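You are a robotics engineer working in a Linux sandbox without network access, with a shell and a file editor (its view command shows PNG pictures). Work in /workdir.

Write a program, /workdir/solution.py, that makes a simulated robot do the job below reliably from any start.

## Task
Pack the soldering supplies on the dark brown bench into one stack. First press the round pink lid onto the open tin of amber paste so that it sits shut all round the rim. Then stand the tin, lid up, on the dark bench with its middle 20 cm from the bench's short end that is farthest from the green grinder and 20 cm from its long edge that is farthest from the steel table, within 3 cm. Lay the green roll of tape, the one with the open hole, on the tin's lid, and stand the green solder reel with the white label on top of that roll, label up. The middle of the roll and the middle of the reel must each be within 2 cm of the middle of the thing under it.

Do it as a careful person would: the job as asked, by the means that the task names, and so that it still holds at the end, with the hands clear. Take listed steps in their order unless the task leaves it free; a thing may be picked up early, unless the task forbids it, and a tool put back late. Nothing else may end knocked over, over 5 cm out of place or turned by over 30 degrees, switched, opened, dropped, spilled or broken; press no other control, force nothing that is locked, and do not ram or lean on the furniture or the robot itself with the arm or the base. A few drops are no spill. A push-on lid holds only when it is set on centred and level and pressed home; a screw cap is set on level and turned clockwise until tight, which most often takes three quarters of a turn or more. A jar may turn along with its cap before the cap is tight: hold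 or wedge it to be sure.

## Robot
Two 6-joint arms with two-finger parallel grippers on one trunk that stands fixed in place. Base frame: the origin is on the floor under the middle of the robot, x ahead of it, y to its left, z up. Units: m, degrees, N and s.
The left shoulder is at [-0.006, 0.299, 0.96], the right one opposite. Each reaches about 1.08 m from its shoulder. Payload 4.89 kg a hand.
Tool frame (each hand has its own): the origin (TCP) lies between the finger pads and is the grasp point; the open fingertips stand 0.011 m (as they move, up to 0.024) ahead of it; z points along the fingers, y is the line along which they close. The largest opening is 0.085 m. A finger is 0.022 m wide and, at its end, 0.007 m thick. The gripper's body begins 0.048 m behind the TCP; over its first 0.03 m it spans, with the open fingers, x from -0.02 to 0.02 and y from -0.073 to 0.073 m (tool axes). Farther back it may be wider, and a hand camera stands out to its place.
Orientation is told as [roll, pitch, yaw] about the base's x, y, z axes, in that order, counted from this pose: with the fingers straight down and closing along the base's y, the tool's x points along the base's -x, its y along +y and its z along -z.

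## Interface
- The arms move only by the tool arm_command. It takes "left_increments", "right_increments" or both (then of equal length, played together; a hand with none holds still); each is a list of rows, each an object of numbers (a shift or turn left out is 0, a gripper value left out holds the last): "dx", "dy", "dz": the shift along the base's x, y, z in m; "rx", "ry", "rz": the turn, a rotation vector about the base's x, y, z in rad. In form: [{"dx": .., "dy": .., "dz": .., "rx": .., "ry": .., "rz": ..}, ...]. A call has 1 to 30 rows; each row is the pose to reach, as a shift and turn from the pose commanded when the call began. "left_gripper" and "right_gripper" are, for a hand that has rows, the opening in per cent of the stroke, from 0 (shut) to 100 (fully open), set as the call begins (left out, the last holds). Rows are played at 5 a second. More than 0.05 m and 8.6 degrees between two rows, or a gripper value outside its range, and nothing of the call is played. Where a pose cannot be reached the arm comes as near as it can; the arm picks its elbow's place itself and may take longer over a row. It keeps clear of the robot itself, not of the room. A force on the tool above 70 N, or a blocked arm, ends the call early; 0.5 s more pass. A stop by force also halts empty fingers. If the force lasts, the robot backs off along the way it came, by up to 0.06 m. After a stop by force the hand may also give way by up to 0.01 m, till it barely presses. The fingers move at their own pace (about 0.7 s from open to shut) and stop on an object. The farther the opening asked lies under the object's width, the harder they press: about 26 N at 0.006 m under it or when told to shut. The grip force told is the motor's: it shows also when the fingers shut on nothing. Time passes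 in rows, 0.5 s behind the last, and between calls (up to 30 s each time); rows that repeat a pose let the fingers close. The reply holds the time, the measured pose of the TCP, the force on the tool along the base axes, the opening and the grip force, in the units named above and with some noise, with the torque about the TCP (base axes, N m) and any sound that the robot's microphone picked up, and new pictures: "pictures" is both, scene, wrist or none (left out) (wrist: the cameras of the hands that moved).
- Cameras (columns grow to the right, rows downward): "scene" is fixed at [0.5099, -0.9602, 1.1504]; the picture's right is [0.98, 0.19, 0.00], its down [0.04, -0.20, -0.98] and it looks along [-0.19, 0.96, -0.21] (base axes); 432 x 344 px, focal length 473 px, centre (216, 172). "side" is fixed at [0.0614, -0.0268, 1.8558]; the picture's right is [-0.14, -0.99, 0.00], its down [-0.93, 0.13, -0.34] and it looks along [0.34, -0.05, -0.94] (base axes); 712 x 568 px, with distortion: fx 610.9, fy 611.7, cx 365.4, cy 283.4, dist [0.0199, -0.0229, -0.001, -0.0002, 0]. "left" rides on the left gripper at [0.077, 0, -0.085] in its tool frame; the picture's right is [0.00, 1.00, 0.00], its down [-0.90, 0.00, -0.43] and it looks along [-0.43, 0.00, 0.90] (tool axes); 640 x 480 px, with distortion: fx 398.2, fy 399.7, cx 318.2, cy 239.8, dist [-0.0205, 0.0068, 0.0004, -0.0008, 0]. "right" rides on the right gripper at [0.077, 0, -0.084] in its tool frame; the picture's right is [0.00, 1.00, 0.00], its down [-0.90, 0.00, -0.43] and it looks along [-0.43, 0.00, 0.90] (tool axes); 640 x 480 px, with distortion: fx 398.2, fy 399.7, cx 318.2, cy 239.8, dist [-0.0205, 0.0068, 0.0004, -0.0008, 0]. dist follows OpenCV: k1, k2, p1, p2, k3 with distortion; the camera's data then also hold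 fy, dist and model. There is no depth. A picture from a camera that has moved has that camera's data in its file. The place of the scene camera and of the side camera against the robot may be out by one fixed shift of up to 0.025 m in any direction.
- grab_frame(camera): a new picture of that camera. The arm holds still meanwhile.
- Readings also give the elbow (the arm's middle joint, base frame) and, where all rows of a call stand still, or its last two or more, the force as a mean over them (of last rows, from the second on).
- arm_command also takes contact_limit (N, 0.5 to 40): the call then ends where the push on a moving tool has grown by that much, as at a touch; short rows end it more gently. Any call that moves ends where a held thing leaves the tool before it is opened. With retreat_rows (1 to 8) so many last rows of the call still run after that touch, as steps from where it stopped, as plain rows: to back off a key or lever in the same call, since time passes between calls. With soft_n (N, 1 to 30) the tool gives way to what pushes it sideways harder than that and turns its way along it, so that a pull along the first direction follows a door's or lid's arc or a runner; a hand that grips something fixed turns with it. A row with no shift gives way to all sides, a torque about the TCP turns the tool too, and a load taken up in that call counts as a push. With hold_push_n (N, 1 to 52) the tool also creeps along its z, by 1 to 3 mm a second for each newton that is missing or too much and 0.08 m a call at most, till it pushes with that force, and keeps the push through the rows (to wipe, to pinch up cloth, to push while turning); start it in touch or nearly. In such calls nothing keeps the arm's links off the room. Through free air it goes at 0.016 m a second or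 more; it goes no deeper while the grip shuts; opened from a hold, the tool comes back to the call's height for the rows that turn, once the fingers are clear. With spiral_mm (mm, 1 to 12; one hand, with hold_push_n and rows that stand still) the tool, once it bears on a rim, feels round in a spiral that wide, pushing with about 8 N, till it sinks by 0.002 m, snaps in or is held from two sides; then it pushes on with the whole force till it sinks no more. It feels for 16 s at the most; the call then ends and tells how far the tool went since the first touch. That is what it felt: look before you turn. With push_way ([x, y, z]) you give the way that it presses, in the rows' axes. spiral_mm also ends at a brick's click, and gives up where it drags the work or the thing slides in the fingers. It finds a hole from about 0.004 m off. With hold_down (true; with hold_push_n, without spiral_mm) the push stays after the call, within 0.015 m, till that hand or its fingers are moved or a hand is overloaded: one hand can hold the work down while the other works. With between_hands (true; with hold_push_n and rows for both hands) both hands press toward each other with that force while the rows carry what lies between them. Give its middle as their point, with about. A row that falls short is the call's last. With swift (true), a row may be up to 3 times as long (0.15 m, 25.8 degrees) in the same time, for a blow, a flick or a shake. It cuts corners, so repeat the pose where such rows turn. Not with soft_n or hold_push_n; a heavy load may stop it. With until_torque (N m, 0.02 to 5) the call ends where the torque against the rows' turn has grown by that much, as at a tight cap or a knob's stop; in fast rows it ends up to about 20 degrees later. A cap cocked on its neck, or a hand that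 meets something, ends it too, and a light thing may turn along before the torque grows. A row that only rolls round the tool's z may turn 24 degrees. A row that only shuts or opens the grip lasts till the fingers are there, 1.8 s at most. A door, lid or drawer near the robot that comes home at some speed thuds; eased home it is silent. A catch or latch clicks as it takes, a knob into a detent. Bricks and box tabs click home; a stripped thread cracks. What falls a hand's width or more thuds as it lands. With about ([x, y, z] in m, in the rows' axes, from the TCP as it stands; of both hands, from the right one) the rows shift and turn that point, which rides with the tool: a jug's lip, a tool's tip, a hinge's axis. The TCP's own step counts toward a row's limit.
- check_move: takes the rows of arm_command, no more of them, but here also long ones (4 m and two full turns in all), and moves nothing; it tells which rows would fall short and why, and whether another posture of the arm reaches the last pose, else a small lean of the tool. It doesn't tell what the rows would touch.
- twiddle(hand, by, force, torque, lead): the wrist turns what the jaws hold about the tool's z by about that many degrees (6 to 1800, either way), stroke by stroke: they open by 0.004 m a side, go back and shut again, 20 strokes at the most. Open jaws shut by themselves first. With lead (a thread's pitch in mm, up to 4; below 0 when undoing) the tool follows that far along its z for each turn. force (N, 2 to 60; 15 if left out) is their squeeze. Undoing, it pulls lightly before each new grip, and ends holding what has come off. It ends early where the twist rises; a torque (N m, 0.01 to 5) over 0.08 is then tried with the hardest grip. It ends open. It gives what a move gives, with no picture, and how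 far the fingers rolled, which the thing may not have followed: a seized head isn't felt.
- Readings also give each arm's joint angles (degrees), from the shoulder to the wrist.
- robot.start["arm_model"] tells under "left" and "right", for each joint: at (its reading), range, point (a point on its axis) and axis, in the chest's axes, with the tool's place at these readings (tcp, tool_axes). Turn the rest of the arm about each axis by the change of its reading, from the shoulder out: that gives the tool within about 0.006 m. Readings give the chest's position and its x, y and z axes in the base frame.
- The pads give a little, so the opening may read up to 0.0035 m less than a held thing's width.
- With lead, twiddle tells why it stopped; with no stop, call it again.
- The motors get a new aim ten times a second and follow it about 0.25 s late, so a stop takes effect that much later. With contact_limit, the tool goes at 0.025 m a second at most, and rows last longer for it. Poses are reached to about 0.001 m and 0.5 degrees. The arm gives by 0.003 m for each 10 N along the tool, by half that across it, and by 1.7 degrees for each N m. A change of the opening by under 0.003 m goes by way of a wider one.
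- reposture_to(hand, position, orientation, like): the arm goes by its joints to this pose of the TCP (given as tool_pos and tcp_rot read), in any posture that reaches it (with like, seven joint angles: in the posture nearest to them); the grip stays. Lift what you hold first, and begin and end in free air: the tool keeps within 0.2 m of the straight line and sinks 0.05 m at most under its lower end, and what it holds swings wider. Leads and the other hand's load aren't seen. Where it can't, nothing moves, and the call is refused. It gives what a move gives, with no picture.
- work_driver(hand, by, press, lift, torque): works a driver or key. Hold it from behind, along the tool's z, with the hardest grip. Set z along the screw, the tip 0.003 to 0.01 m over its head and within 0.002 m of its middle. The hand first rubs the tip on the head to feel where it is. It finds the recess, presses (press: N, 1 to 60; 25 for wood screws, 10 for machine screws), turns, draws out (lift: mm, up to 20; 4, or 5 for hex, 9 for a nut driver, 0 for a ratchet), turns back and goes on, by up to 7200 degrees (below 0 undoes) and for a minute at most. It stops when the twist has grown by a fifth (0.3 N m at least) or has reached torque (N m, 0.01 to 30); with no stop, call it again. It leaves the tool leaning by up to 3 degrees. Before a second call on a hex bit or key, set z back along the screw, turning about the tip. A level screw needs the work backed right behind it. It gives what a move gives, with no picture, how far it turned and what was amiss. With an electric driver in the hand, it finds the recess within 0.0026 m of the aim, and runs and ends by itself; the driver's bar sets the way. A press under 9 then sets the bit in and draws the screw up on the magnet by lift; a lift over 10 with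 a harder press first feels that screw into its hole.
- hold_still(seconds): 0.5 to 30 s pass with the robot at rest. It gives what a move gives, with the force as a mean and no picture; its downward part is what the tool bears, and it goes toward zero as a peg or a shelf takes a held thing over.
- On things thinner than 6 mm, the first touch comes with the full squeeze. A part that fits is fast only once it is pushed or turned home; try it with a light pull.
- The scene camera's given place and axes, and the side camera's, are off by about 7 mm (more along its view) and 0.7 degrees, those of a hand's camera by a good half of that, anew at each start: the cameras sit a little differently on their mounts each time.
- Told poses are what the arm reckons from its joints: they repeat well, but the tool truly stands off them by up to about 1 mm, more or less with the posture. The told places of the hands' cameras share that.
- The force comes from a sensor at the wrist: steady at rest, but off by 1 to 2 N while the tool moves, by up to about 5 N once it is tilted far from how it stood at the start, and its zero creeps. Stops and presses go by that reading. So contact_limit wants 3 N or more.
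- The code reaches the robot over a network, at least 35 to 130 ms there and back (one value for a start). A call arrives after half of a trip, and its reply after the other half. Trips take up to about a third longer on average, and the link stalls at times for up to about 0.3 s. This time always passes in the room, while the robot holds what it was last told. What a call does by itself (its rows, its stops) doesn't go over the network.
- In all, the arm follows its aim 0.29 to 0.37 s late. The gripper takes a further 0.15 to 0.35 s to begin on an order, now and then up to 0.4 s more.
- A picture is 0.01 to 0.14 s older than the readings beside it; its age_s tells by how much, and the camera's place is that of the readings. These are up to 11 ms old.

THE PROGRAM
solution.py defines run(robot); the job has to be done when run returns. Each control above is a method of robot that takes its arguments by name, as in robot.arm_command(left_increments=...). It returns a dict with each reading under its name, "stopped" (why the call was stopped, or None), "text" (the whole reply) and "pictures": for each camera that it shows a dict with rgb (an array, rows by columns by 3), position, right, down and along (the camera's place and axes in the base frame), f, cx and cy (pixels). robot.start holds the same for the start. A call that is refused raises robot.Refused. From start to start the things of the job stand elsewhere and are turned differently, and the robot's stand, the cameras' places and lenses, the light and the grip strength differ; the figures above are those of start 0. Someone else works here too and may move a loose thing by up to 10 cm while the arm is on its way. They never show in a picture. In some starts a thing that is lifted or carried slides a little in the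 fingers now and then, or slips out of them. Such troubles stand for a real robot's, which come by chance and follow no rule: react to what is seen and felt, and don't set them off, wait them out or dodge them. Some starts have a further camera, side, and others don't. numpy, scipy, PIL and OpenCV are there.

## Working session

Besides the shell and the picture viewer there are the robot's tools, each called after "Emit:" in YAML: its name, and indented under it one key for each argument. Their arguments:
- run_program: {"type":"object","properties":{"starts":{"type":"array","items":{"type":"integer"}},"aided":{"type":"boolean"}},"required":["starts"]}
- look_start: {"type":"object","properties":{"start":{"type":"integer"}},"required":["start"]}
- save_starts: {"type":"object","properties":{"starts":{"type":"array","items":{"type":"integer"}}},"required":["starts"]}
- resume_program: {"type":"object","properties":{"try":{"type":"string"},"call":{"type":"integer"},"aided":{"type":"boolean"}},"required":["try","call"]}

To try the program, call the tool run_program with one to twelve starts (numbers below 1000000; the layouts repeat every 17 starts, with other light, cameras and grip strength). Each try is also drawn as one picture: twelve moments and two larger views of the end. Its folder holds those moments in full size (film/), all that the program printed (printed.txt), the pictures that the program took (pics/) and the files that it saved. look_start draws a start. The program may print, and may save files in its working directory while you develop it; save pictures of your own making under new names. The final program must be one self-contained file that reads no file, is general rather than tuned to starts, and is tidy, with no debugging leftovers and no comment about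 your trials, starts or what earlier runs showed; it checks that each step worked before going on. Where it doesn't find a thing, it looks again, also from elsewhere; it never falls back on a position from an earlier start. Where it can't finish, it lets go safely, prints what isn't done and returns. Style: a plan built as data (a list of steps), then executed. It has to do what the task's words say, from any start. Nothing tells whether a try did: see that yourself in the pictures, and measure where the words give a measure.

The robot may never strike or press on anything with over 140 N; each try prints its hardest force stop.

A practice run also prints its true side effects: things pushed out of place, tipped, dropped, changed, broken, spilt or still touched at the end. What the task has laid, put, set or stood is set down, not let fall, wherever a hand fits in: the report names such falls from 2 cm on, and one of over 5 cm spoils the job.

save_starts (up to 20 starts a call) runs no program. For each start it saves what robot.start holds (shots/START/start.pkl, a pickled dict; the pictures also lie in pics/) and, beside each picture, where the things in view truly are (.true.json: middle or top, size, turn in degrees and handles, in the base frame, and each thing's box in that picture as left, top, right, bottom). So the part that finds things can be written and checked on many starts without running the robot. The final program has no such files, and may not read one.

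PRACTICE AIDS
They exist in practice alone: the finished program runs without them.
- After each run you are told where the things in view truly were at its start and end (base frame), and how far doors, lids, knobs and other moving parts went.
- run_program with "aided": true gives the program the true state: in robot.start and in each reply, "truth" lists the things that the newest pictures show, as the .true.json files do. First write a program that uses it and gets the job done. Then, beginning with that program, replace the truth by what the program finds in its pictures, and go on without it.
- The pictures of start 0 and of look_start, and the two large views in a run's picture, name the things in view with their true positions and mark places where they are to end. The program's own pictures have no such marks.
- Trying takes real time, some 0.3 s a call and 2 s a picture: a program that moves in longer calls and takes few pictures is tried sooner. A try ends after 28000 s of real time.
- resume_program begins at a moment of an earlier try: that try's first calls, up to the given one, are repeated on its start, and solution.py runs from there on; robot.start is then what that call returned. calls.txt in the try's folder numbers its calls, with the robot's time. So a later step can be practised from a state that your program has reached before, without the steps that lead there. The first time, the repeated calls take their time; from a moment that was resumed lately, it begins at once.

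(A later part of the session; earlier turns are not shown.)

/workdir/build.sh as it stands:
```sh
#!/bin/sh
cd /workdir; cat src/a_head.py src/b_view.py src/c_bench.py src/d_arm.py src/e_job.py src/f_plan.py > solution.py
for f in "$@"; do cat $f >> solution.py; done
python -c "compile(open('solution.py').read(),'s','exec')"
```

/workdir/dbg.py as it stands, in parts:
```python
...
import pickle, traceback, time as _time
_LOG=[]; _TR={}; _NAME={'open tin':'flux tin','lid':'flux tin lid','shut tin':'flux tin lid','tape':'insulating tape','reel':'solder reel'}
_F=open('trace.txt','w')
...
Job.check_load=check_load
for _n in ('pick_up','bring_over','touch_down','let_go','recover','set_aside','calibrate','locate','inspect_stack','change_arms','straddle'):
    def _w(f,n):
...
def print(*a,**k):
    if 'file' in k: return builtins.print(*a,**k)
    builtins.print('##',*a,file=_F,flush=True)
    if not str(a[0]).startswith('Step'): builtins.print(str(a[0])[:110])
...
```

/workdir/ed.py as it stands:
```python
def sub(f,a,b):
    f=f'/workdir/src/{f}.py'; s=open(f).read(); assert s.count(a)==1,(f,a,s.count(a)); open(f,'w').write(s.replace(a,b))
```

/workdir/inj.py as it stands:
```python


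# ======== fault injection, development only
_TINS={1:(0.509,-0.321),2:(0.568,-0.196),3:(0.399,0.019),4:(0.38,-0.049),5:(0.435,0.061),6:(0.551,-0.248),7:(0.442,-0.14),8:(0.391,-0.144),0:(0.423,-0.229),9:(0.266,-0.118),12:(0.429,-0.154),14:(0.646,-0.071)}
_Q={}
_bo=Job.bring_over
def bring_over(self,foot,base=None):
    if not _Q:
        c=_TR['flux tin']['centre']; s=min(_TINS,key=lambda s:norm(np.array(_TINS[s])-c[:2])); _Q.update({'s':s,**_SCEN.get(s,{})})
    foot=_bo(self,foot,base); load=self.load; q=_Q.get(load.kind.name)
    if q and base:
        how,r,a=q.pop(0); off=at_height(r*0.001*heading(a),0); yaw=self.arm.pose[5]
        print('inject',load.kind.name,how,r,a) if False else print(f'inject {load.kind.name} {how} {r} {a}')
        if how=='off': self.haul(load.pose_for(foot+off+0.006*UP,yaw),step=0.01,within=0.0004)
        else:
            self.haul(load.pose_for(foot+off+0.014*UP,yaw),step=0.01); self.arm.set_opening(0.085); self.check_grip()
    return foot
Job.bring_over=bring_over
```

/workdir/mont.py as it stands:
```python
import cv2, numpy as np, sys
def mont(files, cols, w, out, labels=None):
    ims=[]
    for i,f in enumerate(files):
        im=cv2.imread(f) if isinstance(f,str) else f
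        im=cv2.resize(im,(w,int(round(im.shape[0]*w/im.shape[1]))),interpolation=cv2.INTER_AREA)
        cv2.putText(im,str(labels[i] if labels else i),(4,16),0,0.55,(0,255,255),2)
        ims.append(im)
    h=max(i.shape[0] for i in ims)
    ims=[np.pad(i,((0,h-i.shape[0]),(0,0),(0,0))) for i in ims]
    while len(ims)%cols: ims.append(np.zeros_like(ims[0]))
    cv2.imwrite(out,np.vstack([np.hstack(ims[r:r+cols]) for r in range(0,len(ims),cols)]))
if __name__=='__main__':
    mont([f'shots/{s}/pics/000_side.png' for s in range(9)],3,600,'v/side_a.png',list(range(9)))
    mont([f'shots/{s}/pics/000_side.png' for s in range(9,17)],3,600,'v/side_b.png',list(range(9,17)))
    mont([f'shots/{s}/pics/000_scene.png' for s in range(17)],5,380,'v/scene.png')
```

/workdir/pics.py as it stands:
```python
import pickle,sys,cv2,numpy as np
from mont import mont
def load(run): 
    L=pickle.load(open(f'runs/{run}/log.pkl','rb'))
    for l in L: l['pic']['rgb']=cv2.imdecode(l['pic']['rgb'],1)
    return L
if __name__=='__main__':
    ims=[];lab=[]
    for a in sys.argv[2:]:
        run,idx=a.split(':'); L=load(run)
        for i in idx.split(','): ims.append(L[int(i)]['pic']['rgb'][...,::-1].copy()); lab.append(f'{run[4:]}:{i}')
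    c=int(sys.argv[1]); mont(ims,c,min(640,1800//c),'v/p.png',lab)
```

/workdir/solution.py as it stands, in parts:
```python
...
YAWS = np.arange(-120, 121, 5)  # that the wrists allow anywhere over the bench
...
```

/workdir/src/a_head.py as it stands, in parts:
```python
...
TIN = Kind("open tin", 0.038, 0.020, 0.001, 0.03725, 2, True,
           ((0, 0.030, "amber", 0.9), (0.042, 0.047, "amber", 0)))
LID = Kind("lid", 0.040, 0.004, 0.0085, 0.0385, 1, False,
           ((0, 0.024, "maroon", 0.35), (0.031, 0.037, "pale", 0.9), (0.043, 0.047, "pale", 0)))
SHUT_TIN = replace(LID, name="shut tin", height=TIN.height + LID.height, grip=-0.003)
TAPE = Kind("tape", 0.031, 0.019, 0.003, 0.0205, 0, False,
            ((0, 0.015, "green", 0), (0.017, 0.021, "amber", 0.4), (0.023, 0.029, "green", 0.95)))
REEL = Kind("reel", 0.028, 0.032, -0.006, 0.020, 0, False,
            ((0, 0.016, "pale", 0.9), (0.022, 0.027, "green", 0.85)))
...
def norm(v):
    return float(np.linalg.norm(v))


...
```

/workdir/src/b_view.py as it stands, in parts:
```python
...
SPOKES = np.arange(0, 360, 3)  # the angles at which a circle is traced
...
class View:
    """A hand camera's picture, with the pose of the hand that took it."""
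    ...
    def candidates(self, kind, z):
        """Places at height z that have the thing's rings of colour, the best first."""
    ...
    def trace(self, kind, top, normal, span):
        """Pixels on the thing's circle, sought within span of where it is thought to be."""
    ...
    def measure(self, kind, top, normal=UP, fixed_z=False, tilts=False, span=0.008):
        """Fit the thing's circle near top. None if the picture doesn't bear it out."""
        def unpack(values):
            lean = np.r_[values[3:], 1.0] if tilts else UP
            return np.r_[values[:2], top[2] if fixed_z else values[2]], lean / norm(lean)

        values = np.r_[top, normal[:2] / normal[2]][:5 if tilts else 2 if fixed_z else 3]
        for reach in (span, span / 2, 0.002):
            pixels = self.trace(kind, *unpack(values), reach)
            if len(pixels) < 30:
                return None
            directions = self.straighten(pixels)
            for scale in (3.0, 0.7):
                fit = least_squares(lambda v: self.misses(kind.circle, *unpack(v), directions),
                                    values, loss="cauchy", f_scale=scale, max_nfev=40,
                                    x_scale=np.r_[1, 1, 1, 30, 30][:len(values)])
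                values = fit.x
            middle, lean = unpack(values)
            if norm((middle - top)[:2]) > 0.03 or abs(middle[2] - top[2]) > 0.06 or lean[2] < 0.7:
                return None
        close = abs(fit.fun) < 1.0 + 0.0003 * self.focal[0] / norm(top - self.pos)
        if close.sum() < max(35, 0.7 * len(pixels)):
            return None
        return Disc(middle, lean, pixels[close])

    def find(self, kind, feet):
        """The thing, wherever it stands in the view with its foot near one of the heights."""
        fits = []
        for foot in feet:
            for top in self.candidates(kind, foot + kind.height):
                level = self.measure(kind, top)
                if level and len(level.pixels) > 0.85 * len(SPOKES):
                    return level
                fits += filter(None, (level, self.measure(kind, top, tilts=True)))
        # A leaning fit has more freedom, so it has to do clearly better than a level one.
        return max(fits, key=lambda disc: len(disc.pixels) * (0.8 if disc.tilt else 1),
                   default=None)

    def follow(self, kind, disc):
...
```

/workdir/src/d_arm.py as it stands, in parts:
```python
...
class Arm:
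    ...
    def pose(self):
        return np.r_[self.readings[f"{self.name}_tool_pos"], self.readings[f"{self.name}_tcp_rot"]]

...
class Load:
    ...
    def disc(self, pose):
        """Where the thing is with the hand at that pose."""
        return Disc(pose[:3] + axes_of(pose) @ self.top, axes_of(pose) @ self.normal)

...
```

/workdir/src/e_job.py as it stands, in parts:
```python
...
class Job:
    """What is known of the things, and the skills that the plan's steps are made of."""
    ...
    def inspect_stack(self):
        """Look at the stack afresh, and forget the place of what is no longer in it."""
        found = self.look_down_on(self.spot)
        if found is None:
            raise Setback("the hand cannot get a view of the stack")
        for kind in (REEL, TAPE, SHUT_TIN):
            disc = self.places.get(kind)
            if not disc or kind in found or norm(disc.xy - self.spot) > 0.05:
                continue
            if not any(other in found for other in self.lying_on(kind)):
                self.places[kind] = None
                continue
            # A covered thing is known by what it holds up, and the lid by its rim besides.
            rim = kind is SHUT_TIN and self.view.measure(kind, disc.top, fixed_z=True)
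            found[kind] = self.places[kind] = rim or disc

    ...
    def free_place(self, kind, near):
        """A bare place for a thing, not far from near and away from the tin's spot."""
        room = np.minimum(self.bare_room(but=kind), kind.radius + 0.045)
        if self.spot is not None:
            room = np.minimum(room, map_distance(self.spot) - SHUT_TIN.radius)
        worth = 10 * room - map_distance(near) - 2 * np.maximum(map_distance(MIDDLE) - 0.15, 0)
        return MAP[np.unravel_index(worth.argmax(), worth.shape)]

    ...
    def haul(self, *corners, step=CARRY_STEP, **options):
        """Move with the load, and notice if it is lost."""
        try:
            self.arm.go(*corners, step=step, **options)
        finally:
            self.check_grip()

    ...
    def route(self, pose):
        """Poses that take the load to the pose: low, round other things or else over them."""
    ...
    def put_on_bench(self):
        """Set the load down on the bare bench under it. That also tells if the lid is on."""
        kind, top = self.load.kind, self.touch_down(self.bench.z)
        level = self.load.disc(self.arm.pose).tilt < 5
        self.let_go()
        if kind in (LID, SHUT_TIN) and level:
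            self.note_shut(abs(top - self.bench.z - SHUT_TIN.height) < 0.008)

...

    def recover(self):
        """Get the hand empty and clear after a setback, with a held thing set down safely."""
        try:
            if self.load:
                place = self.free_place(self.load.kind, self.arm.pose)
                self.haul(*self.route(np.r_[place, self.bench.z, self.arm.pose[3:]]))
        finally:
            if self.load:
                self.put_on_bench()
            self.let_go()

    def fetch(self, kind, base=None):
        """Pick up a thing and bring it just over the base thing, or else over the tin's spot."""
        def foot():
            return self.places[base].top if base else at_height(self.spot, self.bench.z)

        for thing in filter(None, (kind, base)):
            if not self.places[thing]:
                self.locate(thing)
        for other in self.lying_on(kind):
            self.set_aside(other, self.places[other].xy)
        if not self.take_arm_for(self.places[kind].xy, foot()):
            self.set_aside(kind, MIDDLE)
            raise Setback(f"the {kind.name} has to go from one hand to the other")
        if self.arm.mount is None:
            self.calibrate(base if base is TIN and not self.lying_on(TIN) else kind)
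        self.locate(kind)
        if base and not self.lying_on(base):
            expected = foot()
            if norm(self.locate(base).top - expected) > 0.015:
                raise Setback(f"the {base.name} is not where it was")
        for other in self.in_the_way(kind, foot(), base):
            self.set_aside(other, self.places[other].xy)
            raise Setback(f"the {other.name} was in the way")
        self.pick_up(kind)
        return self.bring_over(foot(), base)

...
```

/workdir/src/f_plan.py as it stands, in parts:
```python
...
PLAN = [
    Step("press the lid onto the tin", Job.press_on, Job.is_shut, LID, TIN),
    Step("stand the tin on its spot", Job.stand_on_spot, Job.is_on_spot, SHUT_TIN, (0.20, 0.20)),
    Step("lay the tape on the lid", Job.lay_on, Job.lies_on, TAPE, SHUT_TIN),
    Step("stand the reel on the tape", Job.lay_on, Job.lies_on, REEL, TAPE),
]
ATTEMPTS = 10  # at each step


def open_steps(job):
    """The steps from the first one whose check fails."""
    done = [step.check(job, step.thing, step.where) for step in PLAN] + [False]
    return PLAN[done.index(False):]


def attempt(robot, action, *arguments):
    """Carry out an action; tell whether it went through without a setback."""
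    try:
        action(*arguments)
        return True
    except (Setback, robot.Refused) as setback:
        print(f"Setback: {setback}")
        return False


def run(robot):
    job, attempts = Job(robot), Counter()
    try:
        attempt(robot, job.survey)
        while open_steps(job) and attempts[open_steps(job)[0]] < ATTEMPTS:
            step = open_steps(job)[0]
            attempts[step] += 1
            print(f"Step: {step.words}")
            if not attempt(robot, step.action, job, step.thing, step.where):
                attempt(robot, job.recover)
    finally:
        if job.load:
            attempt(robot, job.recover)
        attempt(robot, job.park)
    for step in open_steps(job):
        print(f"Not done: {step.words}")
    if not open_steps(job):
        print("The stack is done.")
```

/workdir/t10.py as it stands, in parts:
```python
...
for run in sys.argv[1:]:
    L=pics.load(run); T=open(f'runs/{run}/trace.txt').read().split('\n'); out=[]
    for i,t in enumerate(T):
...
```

```bash
cd /workdir && cat > t11.py <<'E'
import sys,re,glob,ast,numpy as np
n_all=0
for f in sorted(sum((glob.glob(f'runs/{p}_*/trace.txt') for p in sys.argv[1:]),[])):
    T=open(f).read().split('\n'); ctx=''
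    for i,t in enumerate(T):
        if t.startswith('  pic'): n=int(t.split()[1])
        if t[:1].isalpha(): ctx=t.split()[0]+t.split(None,1)[1][:0]
        if t.startswith('   saw'):
            d=ast.literal_eval(t[7:t.index(' bench')]); n_all+=len(d)
            for k,(top,tilt,err) in d.items():
                if tilt or (err and n>10 and np.linalg.norm(err[:2])>5): print(f[5:-10],n,ctx,k,top,tilt,err)
print(n_all)
E
python t11.py 015 016; python pics.py 2 016_start22:29
```

```text
015_start29 18 locate reel [420.3, 150.8, 874.5] 0 [-1.7, -5.2, 2.5]
015_start32 18 locate reel [386.1, 122.6, 886.2] 0 [1.1, -9.4, 14.2]
015_start33 18 locate reel [404.7, 143.4, 879.1] 0 [0.7, -6.6, 7.1]
016_start17 18 locate reel [445.1, 170.6, 882.0] 0 [2.1, -8.4, 10.0]
016_start19 27 pick_up reel [438.4, 91.7, 854.2] 4 [12.4, 15.7, -17.8]
016_start20 18 locate reel [445.1, 187.5, 875.8] 0 [-2.9, -4.5, 3.8]
016_start21 32 locate reel [225.6, 180.2, 870.8] 0 [-5.4, 0.2, -1.2]
016_start22 18 locate reel [334.1, 59.0, 879.8] 0 [2.1, -5.0, 7.8]
016_start22 29 bring_over reel [337.4, 47.9, 855.8] 0 [5.4, -16.1, -16.2]
016_start22 29 bring_over shut tin [401.5, -151.6, 863.6] 17 [0.5, -2.6, -0.4]
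016_start26 18 locate reel [368.3, 199.3, 877.8] 0 [0.3, -6.7, 5.8]
016_start32 18 locate reel [386.2, 124.2, 882.8] 0 [1.2, -7.8, 10.8]
906
```

View /workdir/v/p.png

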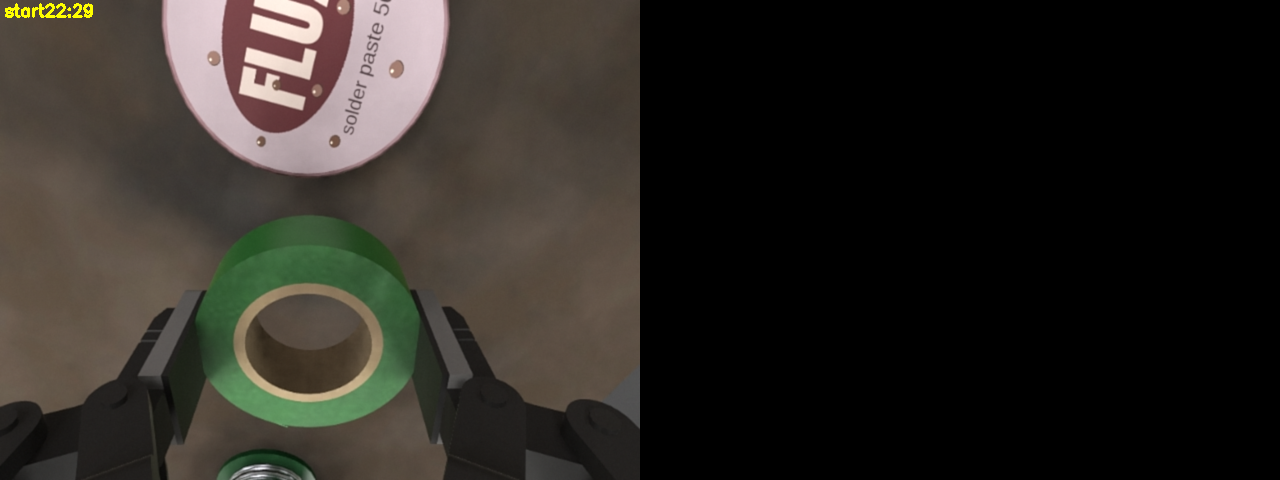

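```bash
cd /workdir && cat > t12.py <<'E'
import sys,time,pics,re,ast,glob,numpy as np
exec(open('src/a_head.py').read()+open('src/b_view.py').read())
K={k.name:k for k in (TIN,LID,SHUT_TIN,TAPE,REEL)}
for f in sorted(sum((glob.glob(f'runs/{p}*/trace.txt') for p in sys.argv[1:]),[])):
    run=f.split('/')[1]; L=pics.load(run); T=open(f).read().split('\n'); out=[]; base=None
    for t in T:
        if t.startswith('  pic'): n=int(t.split()[1])
        if t.startswith('bring_over'):
            a=ast.literal_eval(t[11:]); base=(K[a[1]],np.array(a[0])) if len(a)>1 else None
        if t.startswith('   saw') and base:
            k,top=base; base=None; l=L[n]; v=View(l['pic'],l['pose'],l['opening'],l['z'],l['mount'])
            r=[v.measure(k,top),v.measure(k,top,tilts=True)]; c=v.candidates(k,top[2]); r+=[v.measure(k,c[0]) if c else None]
            out.append(f"{k.name[:4]} "+'/'.join(f"{len(d.pixels)}"+(f"@{d.tilt:.0f}" if d.tilt else '')+f"({norm((d.top-top)[:2])*1000:.1f})" if d else '-' for d in r))
    print(run,' | '.join(out))
E
python t12.py 015 016
```

```text
015_start24 open 65(1.5)/64@6(1.5)/65(1.5) | shut 49(2.5)/54@9(4.3)/- | tape 72(1.4)/72@1(1.3)/72(1.4)
015_start25 open 82(1.1)/83@3(0.6)/82(1.1) | shut 73(2.4)/73@2(2.0)/72(2.4) | tape 107(0.5)/107@1(0.5)/107(0.5)
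015_start27 open 66(0.6)/66@5(0.9)/66(0.6) | shut 57(0.5)/58@3(0.6)/57(0.5) | tape 71(0.1)/71@1(0.0)/71(0.1)
015_start28 open 67(1.4)/65@9(2.6)/67(1.4) | shut 54(3.6)/59@13(4.6)/54(3.6) | tape 71(0.6)/71@1(0.7)/71(0.6)
015_start29 open 73(1.3)/75@7(2.2)/73(1.3) | shut 51(1.3)/60@11(2.1)/53(1.3) | tape 86(1.1)/86@3(1.3)/86(1.1)
015_start30 open 71(0.4)/70@5(0.9)/71(0.4) | shut 61(0.2)/61@11(2.3)/61(0.2) | tape 79(0.4)/79@2(0.4)/79(0.4)
015_start32 open 69(0.7)/69@4(1.5)/69(0.7) | shut 64(2.1)/65@3(2.7)/64(2.1)
015_start33 open 74(0.7)/75@4(1.2)/74(0.7) | shut 58(1.0)/60@15(2.8)/58(1.0) | tape 82(0.6)/82@2(0.6)/82(0.6)
016_start17 open 75(0.3)/76@6(1.2)/75(0.3) | shut 59(0.1)/58@4(0.7)/59(0.1) | tape 91(0.6)/91@1(0.7)/91(0.6)
016_start18 open 57(0.2)/58@1(2.1)/57(0.2) | open 72(0.3)/71@8(1.4)/72(0.3) | shut 52(2.2)/53@3(2.2)/52(2.2) | tape -/-/- | tape -/-/- | tape 82(0.3)/82@3(0.5)/82(0.3)
016_start19 open 68(1.7)/67@7(2.7)/68(1.7) | shut 56(3.1)/58@6(4.0)/56(3.1) | tape 80(0.5)/80@1(0.5)/80(0.5)
016_start20 open 76(1.3)/76@3(0.7)/76(1.3) | shut 55(3.2)/58@10(2.3)/55(3.2) | tape 91(0.4)/91@1(0.3)/91(0.4)
016_start21 open 77(0.4)/77@2(0.7)/77(0.4) | shut 63(1.8)/63@7(3.0)/63(1.8) | tape 78(0.5)/78@2(0.3)/78(0.5)
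016_start22 open 71(0.8)/70@6(1.3)/71(0.8) | shut -/59@15(2.4)/- | tape 78(0.5)/78@0(0.5)/78(0.5)
016_start23 open 74(0.8)/74@5(1.7)/74(0.8) | shut 69(1.3)/63@4(1.1)/69(1.3) | tape 83(0.7)/83@3(0.9)/83(0.7)
016_start26 open 73(1.0)/73@3(1.6)/73(1.0) | shut 54(1.9)/54@6(3.0)/54(1.9) | tape 89(0.6)/89@2(0.7)/89(0.6)
016_start31 open 73(0.6)/71@7(1.7)/73(0.6) | shut 57(0.3)/59@5(0.5)/57(0.3) | tape 83(0.4)/83@4(0.4)/83(0.4)
016_start32 open 71(0.3)/69@8(1.7)/71(0.3) | shut 60(0.4)/65@4(1.1)/60(0.4) | tape 79(0.6)/79@2(0.6)/79(0.6)
```

```bash
cd /workdir && rm -rf old/src_v2 && cp -r src old/src_v2 && python - <<'E'
from ed import sub
sub('b_view','''max(35, 0.7 * len(pixels))''','''max(35, 0.5 * len(pixels))''')
sub('b_view','''        # A leaning fit has more freedom, so it has to do clearly better than a level one.
        return max(fits, key=lambda disc: len(disc.pixels) * (0.8 if disc.tilt else 1),
                   default=None)
''','''        # A leaning fit has more freedom: it needs most of the circle, and to do clearly better.
        fits = [disc for disc in fits if not disc.tilt or len(disc.pixels) > 0.6 * len(SPOKES)]
        return max(fits, key=lambda disc: len(disc.pixels) * (0.8 if disc.tilt else 1),
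                   default=None)
''')
s=open('src/e_job.py').read()
a=s.index('    def recover(self):'); b=s.index('    def fetch(self, kind, base=None):')
s=s[:a]+'''    def carry_clear(self):
        """Take the load, if there is one, over the nearest bare place."""
        if self.load:
            place = self.free_place(self.load.kind, self.arm.pose)
            self.haul(*self.route(np.r_[place, self.bench.z, self.arm.pose[3:]]))

'''+s[b:]
open('src/e_job.py','w').write(s)
sub('e_job','''        """Set the load down on the bare bench under it. That also tells if the lid is on."""
''','''        """Set the load, if any, down on the bench under it. That also tells if the lid is on."""
        if not self.load:
            return
''')
sub('e_job','''no longer in it."""
''','''no longer in it."""
        if self.spot is None:
            return
''')
s=open('src/f_plan.py').read()
a=s.index('ATTEMPTS = 10')
s=s[:a]+'''ATTEMPTS = 10  # at each step

# After a setback: set a held thing down in safety, clear the hand and see what still stands.
RECOVERY = [Job.carry_clear, Job.put_on_bench, Job.let_go, Job.inspect_stack]


def open_steps(job):
    """The steps from the first one whose check fails."""
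    done = [step.check(job, step.thing, step.where) for step in PLAN] + [False]
    return PLAN[done.index(False):]


def attempt(action, *arguments):
    """Carry out an action; tell whether it went through."""
    try:
        action(*arguments)
        return True
    except Exception as trouble:  # also a refused call: the hand must never be left as it is
        print(f"{type(trouble).__name__}: {trouble}")
        return False


def run(robot):
    job, attempts = Job(robot), Counter()
    attempt(job.survey)
    while (steps := open_steps(job)) and attempts[steps[0]] < ATTEMPTS:
        step = steps[0]
        attempts[step] += 1
        print(f"Step: {step.words}")
        if not attempt(step.action, job, step.thing, step.where):
            for action in RECOVERY:
                attempt(action, job)
    attempt(job.park)
    for step in steps:
        print(f"Not done: {step.words}")
    if not steps:
        print("The stack is done.")
'''
open('src/f_plan.py','w').write(s)
E
sed -i "s/'let_go','recover',/'let_go',/" dbg.py
cat > t8.py <<'E'
import sys,time,pics,glob,ast,types,numpy as np,cv2
def mod(d,name):
    N=types.ModuleType(name); sys.modules[name]=N; exec(open(d+'/a_head.py').read()+open(d+'/b_view.py').read(),N.__dict__); return N
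O,N=mod('old/src_v2','o'),mod('src','n')
from multiprocessing import Pool
cv2.setNumThreads(1)
def f(run):
    L=pics.load(run); out=[]; shut=False; cnt=0
    for t in open(f'runs/{run}/trace.txt'):
        if t.startswith('  pic'): n=int(t.split()[1])
        if 'Step: stand the tin' in t: shut=True
        if t.startswith('   follow'): held=t.split()[1]
        if t.startswith('    t '): held=None
        if not t.startswith('   saw') or n>68: continue
        old=ast.literal_eval(t[7:t.index(' bench')]); l=L[n]
        if held: continue
        v=N.View(l['pic'],l['pose'],l['opening'],l['z'],l['mount']); feet=l['z']+np.array((0,0.024,0.043)); cnt+=1
        for k in ((N.SHUT_TIN,) if shut else (N.TIN,N.LID))+(N.TAPE,N.REEL):
            if n==0: continue
            b=v.find(k,feet); a=old.get(k.name)
            if (a is None)!=(b is None) or a and (np.linalg.norm(np.array(a[0])/1000-b.top)>0.002 or abs(a[1]-b.tilt)>2):
                T=l['truth'].get({'open tin':'flux tin','lid':'flux tin lid','shut tin':'flux tin lid','tape':'insulating tape','reel':'solder reel'}[k.name])
                out.append(f"{run}:{n} {k.name} {a} -> {b and ((b.top*1000).round().tolist(),round(b.tilt),len(b.pixels))} true {T and T['centre']}")
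    return out,cnt
runs=sorted(r[5:] for p in sys.argv[1:] for r in glob.glob(f'runs/{p}*'))
with Pool(2) as p:
    for o,c in p.imap(f,runs): print('\n'.join(o+[str(c)]),flush=True)
E
export OMP_NUM_THREADS=1 OPENBLAS_NUM_THREADS=1; time python t8.py 015 016
```

```text
21
21
21
24
21
24
46
21
21
30
016_start19:27 reel ([438.4, 91.7, 854.2], 4, [12.4, 15.7, -17.8]) -> None true [0.426, 0.092, 0.856]
24
21
22
21
21
21
21
24
real	4m30.614s
user	6m46.122s
sys	0m25.329s
```

```bash
cd /workdir && sed -i 's/if q and base:/if q and (base or load.kind is SHUT_TIN):/' inj.py && cat > scen.py <<'E'
_SCEN={1:{'shut tin':[('drop',3,0)],'tape':[('drop',48,180),('drop',4,0)],'reel':[('drop',3,90)]},
 6:{'lid':[('drop',50,180)],'tape':[('drop',60,90)],'reel':[('drop',55,0)]},
 7:{'lid':[('off',45,150),('drop',65,180)],'tape':[('drop',25,0)],'reel':[('drop',62,90)]},
 12:{'lid':[('drop',4,0),('drop',0,0)],'shut tin':[('drop',40,90)],'reel':[('drop',14,200),('drop',58,250)]}}
E
./build.sh dbg.py inj.py scen.py && echo ok
```

```text
ok
```

Emit:
run_program:
  starts: [1,6,7,12]
  aided: true

```text
start 1: the program ran to its end; ended at 354 s after 308 calls; force stops 0; side effects: none; picture: runs/017_start1/film.png
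truly, at the start (base frame, m): flux tin middle [0.509, -0.321, 0.85], turned 73.0 degrees; side bench top [0.4, -0.07, 0.84], turned 90.0 degrees; insulating tape middle [0.382, -0.323, 0.849], turned 175.0 degrees; flux tin lid middle [0.3, -0.105, 0.842], turned 90.0 degrees; solder reel middle [0.468, 0.129, 0.856], turned 90.0 degrees; power supply plug middle [0.67, -0.2, 0.88], turned -180.0 degrees; power supply cord middle [0.587, 0.177, 0.852]; tape measure middle [0.3, 0.075, 0.873], turned 90.0 degrees; soldering station plug middle [0.81, -0.2, 0.88], turned -180.0 degrees
truly, at the end (base frame, m): flux tin middle [0.402, -0.199, 0.85], turned 39.0 degrees; side bench top [0.4, -0.07, 0.84], turned 90.0 degrees; insulating tape middle [0.407, -0.194, 0.873], turned 118.0 degrees; flux tin lid middle [0.402, -0.199, 0.862], turned 146.0 degrees; solder reel middle [0.401, -0.204, 0.899], turned -120.0 degrees
inject shut tin drop 3 0
Setback: the shut tin slipped out of the fingers
inject tape drop 48 180
Setback: the tape slipped out of the fingers
Setback: the tape hangs askew in the fingers
inject tape drop 4 0
Setback: the tape slipped out of the fingers
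inject reel drop 3 90
Setback: the reel slipped out of the fingers
The stack is done.

start 6: the program ran to its end; ended at 717 s after 762 calls; force stops 0; side effects: solder reel tipped; picture: runs/017_start6/film.png
truly, at the start (base frame, m): flux tin middle [0.551, -0.248, 0.85], turned 1.0 degrees; side bench top [0.45, -0.07, 0.84], turned 90.0 degrees; insulating tape middle [0.356, -0.276, 0.849], turned 14.0 degrees; flux tin lid middle [0.35, -0.091, 0.842], turned 90.0 degrees; solder reel middle [0.494, 0.071, 0.856], turned 90.0 degrees; tape measure middle [0.35, 0.089, 0.873], turned 90.0 degrees; power supply cord middle [0.637, 0.177, 0.852]; power supply plug middle [0.72, -0.2, 0.88], turned -180.0 degrees
truly, at the end (base frame, m): flux tin middle [0.451, -0.2, 0.85], turned -14.0 degrees; side bench top [0.45, -0.07, 0.84], turned 90.0 degrees; insulating tape middle [0.45, -0.202, 0.873], turned 54.0 degrees; flux tin lid middle [0.451, -0.2, 0.862], turned 171.0 degrees; solder reel middle [0.536, -0.244, 0.862], turned -82.0 degrees
inject lid drop 50 180
Setback: the lid slipped out of the fingers
Setback: the lid hangs askew in the fingers
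inject tape drop 60 90
Setback: the tape slipped out of the fingers
inject reel drop 55 0
Setback: the reel slipped out of the fingers
Setback: the reel is nowhere to be seen
Setback: the reel is nowhere to be seen
Setback: the reel is nowhere to be seen
Setback: the reel is nowhere to be seen
Setback: the reel is nowhere to be seen
Setback: the reel is nowhere to be seen
Setback: the reel is nowhere to be seen
Setback: the reel is nowhere to be seen
Setback: the reel is nowhere to be seen
Not done: stand the reel on the tape

start 7: the program ran to its end; ended at 493 s after 420 calls; force stops 0; side effects: none; picture: runs/017_start7/film.png
truly, at the start (base frame, m): flux tin middle [0.442, -0.14, 0.85], turned 46.0 degrees; side bench top [0.4, -0.02, 0.84], turned 90.0 degrees; insulating tape middle [0.453, -0.261, 0.849], turned 145.0 degrees; flux tin lid middle [0.3, 0.012, 0.842], turned 90.0 degrees; solder reel middle [0.307, -0.084, 0.856], turned 90.0 degrees; power supply cord middle [0.587, 0.227, 0.852]; power supply plug middle [0.67, -0.15, 0.88], turned -180.0 degrees; tape measure middle [0.3, 0.192, 0.873], turned 90.0 degrees; soldering station plug middle [0.81, -0.15, 0.88], turned -180.0 degrees; soldering station cord middle [0.802, 0.378, 0.854]
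truly, at the end (base frame, m): flux tin middle [0.399, -0.157, 0.85], turned 11.0 degrees; side bench top [0.4, -0.02, 0.84], turned 90.0 degrees; insulating tape middle [0.399, -0.156, 0.873], turned 111.0 degrees; flux tin lid middle [0.399, -0.157, 0.862], turned -101.0 degrees; solder reel middle [0.395, -0.145, 0.899], turned 114.0 degrees
inject lid off 45 150
Setback: the lid does not lie level on the tin
Setback: the lid hangs askew in the fingers
Setback: the lid slipped out of the fingers
inject lid drop 65 180
Setback: the lid slipped out of the fingers
inject tape drop 25 0
Setback: the tape slipped out of the fingers
inject reel drop 62 90
Setback: the reel slipped out of the fingers
Setback: the reel hangs askew in the fingers
The stack is done.

start 12: the program ran to its end; ended at 508 s after 442 calls; force stops 0; side effects: none; picture: runs/017_start12/film.png
truly, at the start (base frame, m): flux tin middle [0.429, -0.154, 0.85], turned 166.0 degrees; side bench top [0.4, -0.02, 0.84], turned 90.0 degrees; insulating tape middle [0.42, -0.279, 0.849], turned -101.0 degrees; flux tin lid middle [0.3, -0.025, 0.842], turned 90.0 degrees; solder reel middle [0.422, 0.172, 0.856], turned 90.0 degrees; power supply cord middle [0.587, 0.227, 0.852]; power supply plug middle [0.67, -0.15, 0.88], turned -180.0 degrees; tape measure middle [0.3, 0.155, 0.873], turned 90.0 degrees; soldering station plug middle [0.81, -0.15, 0.88], turned -180.0 degrees; soldering station cord middle [0.802, 0.378, 0.854]
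truly, at the end (base frame, m): flux tin middle [0.404, -0.139, 0.85], turned -135.0 degrees; side bench top [0.4, -0.02, 0.84], turned 90.0 degrees; insulating tape middle [0.403, -0.139, 0.873], turned -163.0 degrees; flux tin lid middle [0.404, -0.139, 0.862], turned -85.0 degrees; solder reel middle [0.415, -0.135, 0.899], turned 21.0 degrees
inject lid drop 4 0
Setback: the lid slipped out of the fingers
inject lid drop 0 0
Setback: the lid slipped out of the fingers
inject shut tin drop 40 90
Setback: the shut tin slipped out of the fingers
inject reel drop 14 200
Setback: the reel slipped out of the fingers
inject reel drop 58 250
Setback: the reel slipped out of the fingers
Setback: the reel hangs askew in the fingers
The stack is done.
```

```bash
cd /workdir && ./build.sh && awk 'length>100{print FILENAME": "FNR": "length}' solution.py; python -m pyflakes solution.py 2>&1 | head; python - <<'E'
import ast,re,collections
s=open('/workdir/solution.py').read(); t=ast.parse(s)
names=[n.name for n in ast.walk(t) if isinstance(n,(ast.FunctionDef,ast.ClassDef))]+[x.id for n in t.body if isinstance(n,ast.Assign) for x in n.targets if isinstance(x,ast.Name)]
print([n for n in names if len(re.findall(r'\b'+n+r'\b',s))<2]); print(len(s.split('\n')))
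E
sed -n '/^# -* the work/,/picking up/p' solution.py | sed -n '1,20p;148,240p'
```

```text
solution.py: 412: 101
python3.13: No module named pyflakes
[]
1152
# ---------------------------------------------------------------- the work

TRAVEL_HEIGHT = 0.11   # of an empty hand's TCP over the bench, at the least
CARRY_HEIGHT = 0.04    # of a carried thing's foot: over the other supplies, yet no long fall
CARRY_STEP = 0.02
LOAD_ROOM = 0.066      # the radius that a load needs, with the fingers round it
DETOURS = 0.04 * np.array([(x, y, 0, 0, 0, 0) for x in range(-4, 5) for y in range(-4, 5)])
YAWS = np.arange(-120, 121, 5)  # that the wrists allow anywhere over the bench
MIDDLE = np.array([0.45, 0.0])  # where both hands reach well
LOOKOUTS = ((0.42, 0.2), (0.62, 0.2), (0.62, -0.12), (0.42, -0.12))  # y toward the arm's side

# Views that calibrate a camera: the thing's top in the tool frame, and the hand's yaw and pitch.
CALIBRATION_VIEWS = (((0.02, 0, 0.20), 0, 0), ((0, 0.07, 0.18), -80, 0), ((0.02, 0, 0.10), -80, 0),
                     ((0, 0, 0.12), 0, 20), ((0.02, 0, 0.10), 90, 0), ((0, -0.07, 0.18), 90, 0))


class Job:
    """What is known of the things, and the skills that the plan's steps are made of."""

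    def __init__(self, robot):
    def calibrate(self, kind):
        """Find how the camera truly sits on the hand, from views all round one thing."""
        top, sightings = self.locate(kind).top, []
        for in_tool, yaw, pitch in CALIBRATION_VIEWS:
            poses = (pose_with(top, in_tool, yaw * share, pitch * share) for share in (1, 0.6))
            if self.travel(poses):
                view = self.arm.view(self.bench.z)
                disc = view.find(kind, [top[2] - kind.height])
                if disc and norm(disc.xy - top[:2]) < 0.025:
                    sightings.append((view, disc))
        fit = fit_mount(kind, sightings) if len(sightings) >= 4 else None
        if fit is None:
            raise Setback(f"the views of the {kind.name} do not agree")
        self.arm.mount, self.places[kind].top = fit
        if self.idle.mount is None:
            self.bench.z += self.level(kind)

    def find_spot(self, from_edges):
        """The place at those distances from the short end and the long edge, seen twice alike."""
        earlier = self.bench.corner
        for _ in self.sweep():
            if self.bench.find_corner(self.view):
                if earlier is not None and norm(self.bench.corner - earlier) < 0.03:
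                    return self.bench.corner + np.array(from_edges) @ self.bench.inward
                earlier = self.bench.corner
        raise Setback("the bench's corner cannot be made out")

    def inspect_stack(self):
        """Look at the stack afresh, and forget the place of what is no longer in it."""
        if self.spot is None:
            return
        found = self.look_down_on(self.spot)
        if found is None:
            raise Setback("the hand cannot get a view of the stack")
        for kind in (REEL, TAPE, SHUT_TIN):
            disc = self.places.get(kind)
            if not disc or kind in found or norm(disc.xy - self.spot) > 0.05:
                continue
            if not any(other in found for other in self.lying_on(kind)):
                self.places[kind] = None
                continue
            # A covered thing is known by what it holds up, and the lid by its rim besides.
            rim = kind is SHUT_TIN and self.view.measure(kind, disc.top, fixed_z=True)
            found[kind] = self.places[kind] = rim or disc

    # ------------------------------------------------------------ room to work

    def heights(self, but):
        """A map layer of how high things stand on the bench, but for one of them."""
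        clutter = (self.bench.clutter & self.bench.surface).astype(np.uint8)
        layer = np.zeros(clutter.shape)
        for kind, disc in self.places.items():
            if disc:
                off = map_distance(disc.xy) - kind.radius
                for reach in np.arange(kind.radius, WIRE_REACH, CELL) if kind is REEL else ():
                    off = np.minimum(off, map_distance(disc.xy + reach * self.wire) - CELL)
                clutter[off < 0.004] = 0
                if kind is not but:
                    layer = np.maximum(layer, (off < 0) * (disc.top[2] - self.bench.z))
        clutter = cv2.morphologyEx(clutter, cv2.MORPH_CLOSE, ring(0, 0.025))
        bulk = cv2.morphologyEx(clutter, cv2.MORPH_OPEN, ring(0, 0.008))
        return np.maximum.reduce([layer, clutter * CORD_HEIGHT, bulk * CLUTTER_HEIGHT])

    def bare_room(self, but):
        """A map layer of the distance from all that is not known to be bare bench."""
        return room_around((self.heights(but) > 0) | ~self.bench.surface | (self.bench.slant > 1))

    def room_by_yaw(self, kind, foot):
        """For each of YAWS, the room around a hand that grips a thing with its foot there."""
        heights = self.heights(but=kind)
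        tcp = foot[2] + kind.height + kind.grip - self.bench.z
        gap = min(STROKE / 2, kind.radius + 0.008)
        # Fingers, knuckles and camera: their extent along the heading and across, and underside.
        parts = (((-0.011, 0.011), (gap, gap + 0.011), tcp - 0.018),
                 ((-0.016, 0.016), (gap, gap + 0.028), tcp + 0.018),
                 ((-0.1, -0.055), (0, 0.025), tcp + 0.055))
        room = np.full(len(YAWS), 0.025)
        ahead, left = heading(YAWS)[:, None], heading(YAWS + 90)[:, None]
        for along, across, underside in parts:
            a, b = np.array([(a, side * b) for a in np.linspace(*along, 5)
                             for b in np.linspace(*across, 4) for side in (-1, 1)]).T[..., None]
            layer = room_around(heights > max(underside, 0.001))
            room = np.minimum(room, on_map(layer, foot[:2] + a * ahead + b * left).min(1))
        return room

    def best_yaws(self, room):
        """The better half of YAWS by their room; of equals, the one nearest the hand's first."""
        return YAWS[np.argsort(2e-5 * abs(YAWS - self.arm.pose[5]) - room)][:len(YAWS) // 2]

    def carry_heights(self):
        """A map layer of the height over the bench at which the load's foot passes safely."""
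        heights = cv2.dilate(self.heights(but=self.load.kind), ring(0, LOAD_ROOM))
        return np.maximum(heights + 0.008, CARRY_HEIGHT)
```

```bash
cd /workdir && python - <<'E'
from ed import sub
sub('c_bench','''        odd = (detail > 0.25) | (green > 0.7) | (abs(red - green) > 0.25) | (abs(blue - green) > 0.3)
''','''        odd = (detail > 0.25) | (green > 0.7)
        odd |= (abs(red - green) > 0.25) | (abs(blue - green) > 0.3)
''')
sub('e_job','''CARRY_STEP = 0.02
LOAD_ROOM = 0.066      # the radius that a load needs, with the fingers round it
DETOURS = 0.04 * np.array([(x, y, 0, 0, 0, 0) for x in range(-4, 5) for y in range(-4, 5)])
YAWS''','''CARRY_STEP = 0.02      # from row to row, with a thing in the hand
LOAD_ROOM = 0.066      # the radius that a load needs, with the fingers round it
YAWS''')
sub('e_job','''# Views that calibrate''','''# Shifts of a route's halfway pose that are tried for getting round things.
DETOURS = 0.04 * np.array([(x, y, 0, 0, 0, 0) for x in range(-4, 5) for y in range(-4, 5)])

# Views that calibrate''')
E
./build.sh && awk 'length>100{print FNR}' solution.py; grep -n -i -E "truth|pickle|open\(|development|inject" solution.py; tail -5 solution.py; md5sum solution.py
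cat > judge.py <<'E'
import sys,re,numpy as np
E
```

```text
    attempt(job.park)
    for step in steps:
        print(f"Not done: {step.words}")
    if not steps:
        print("The stack is done.")
86c2f49af3876b767969da72a3345892  solution.py
```

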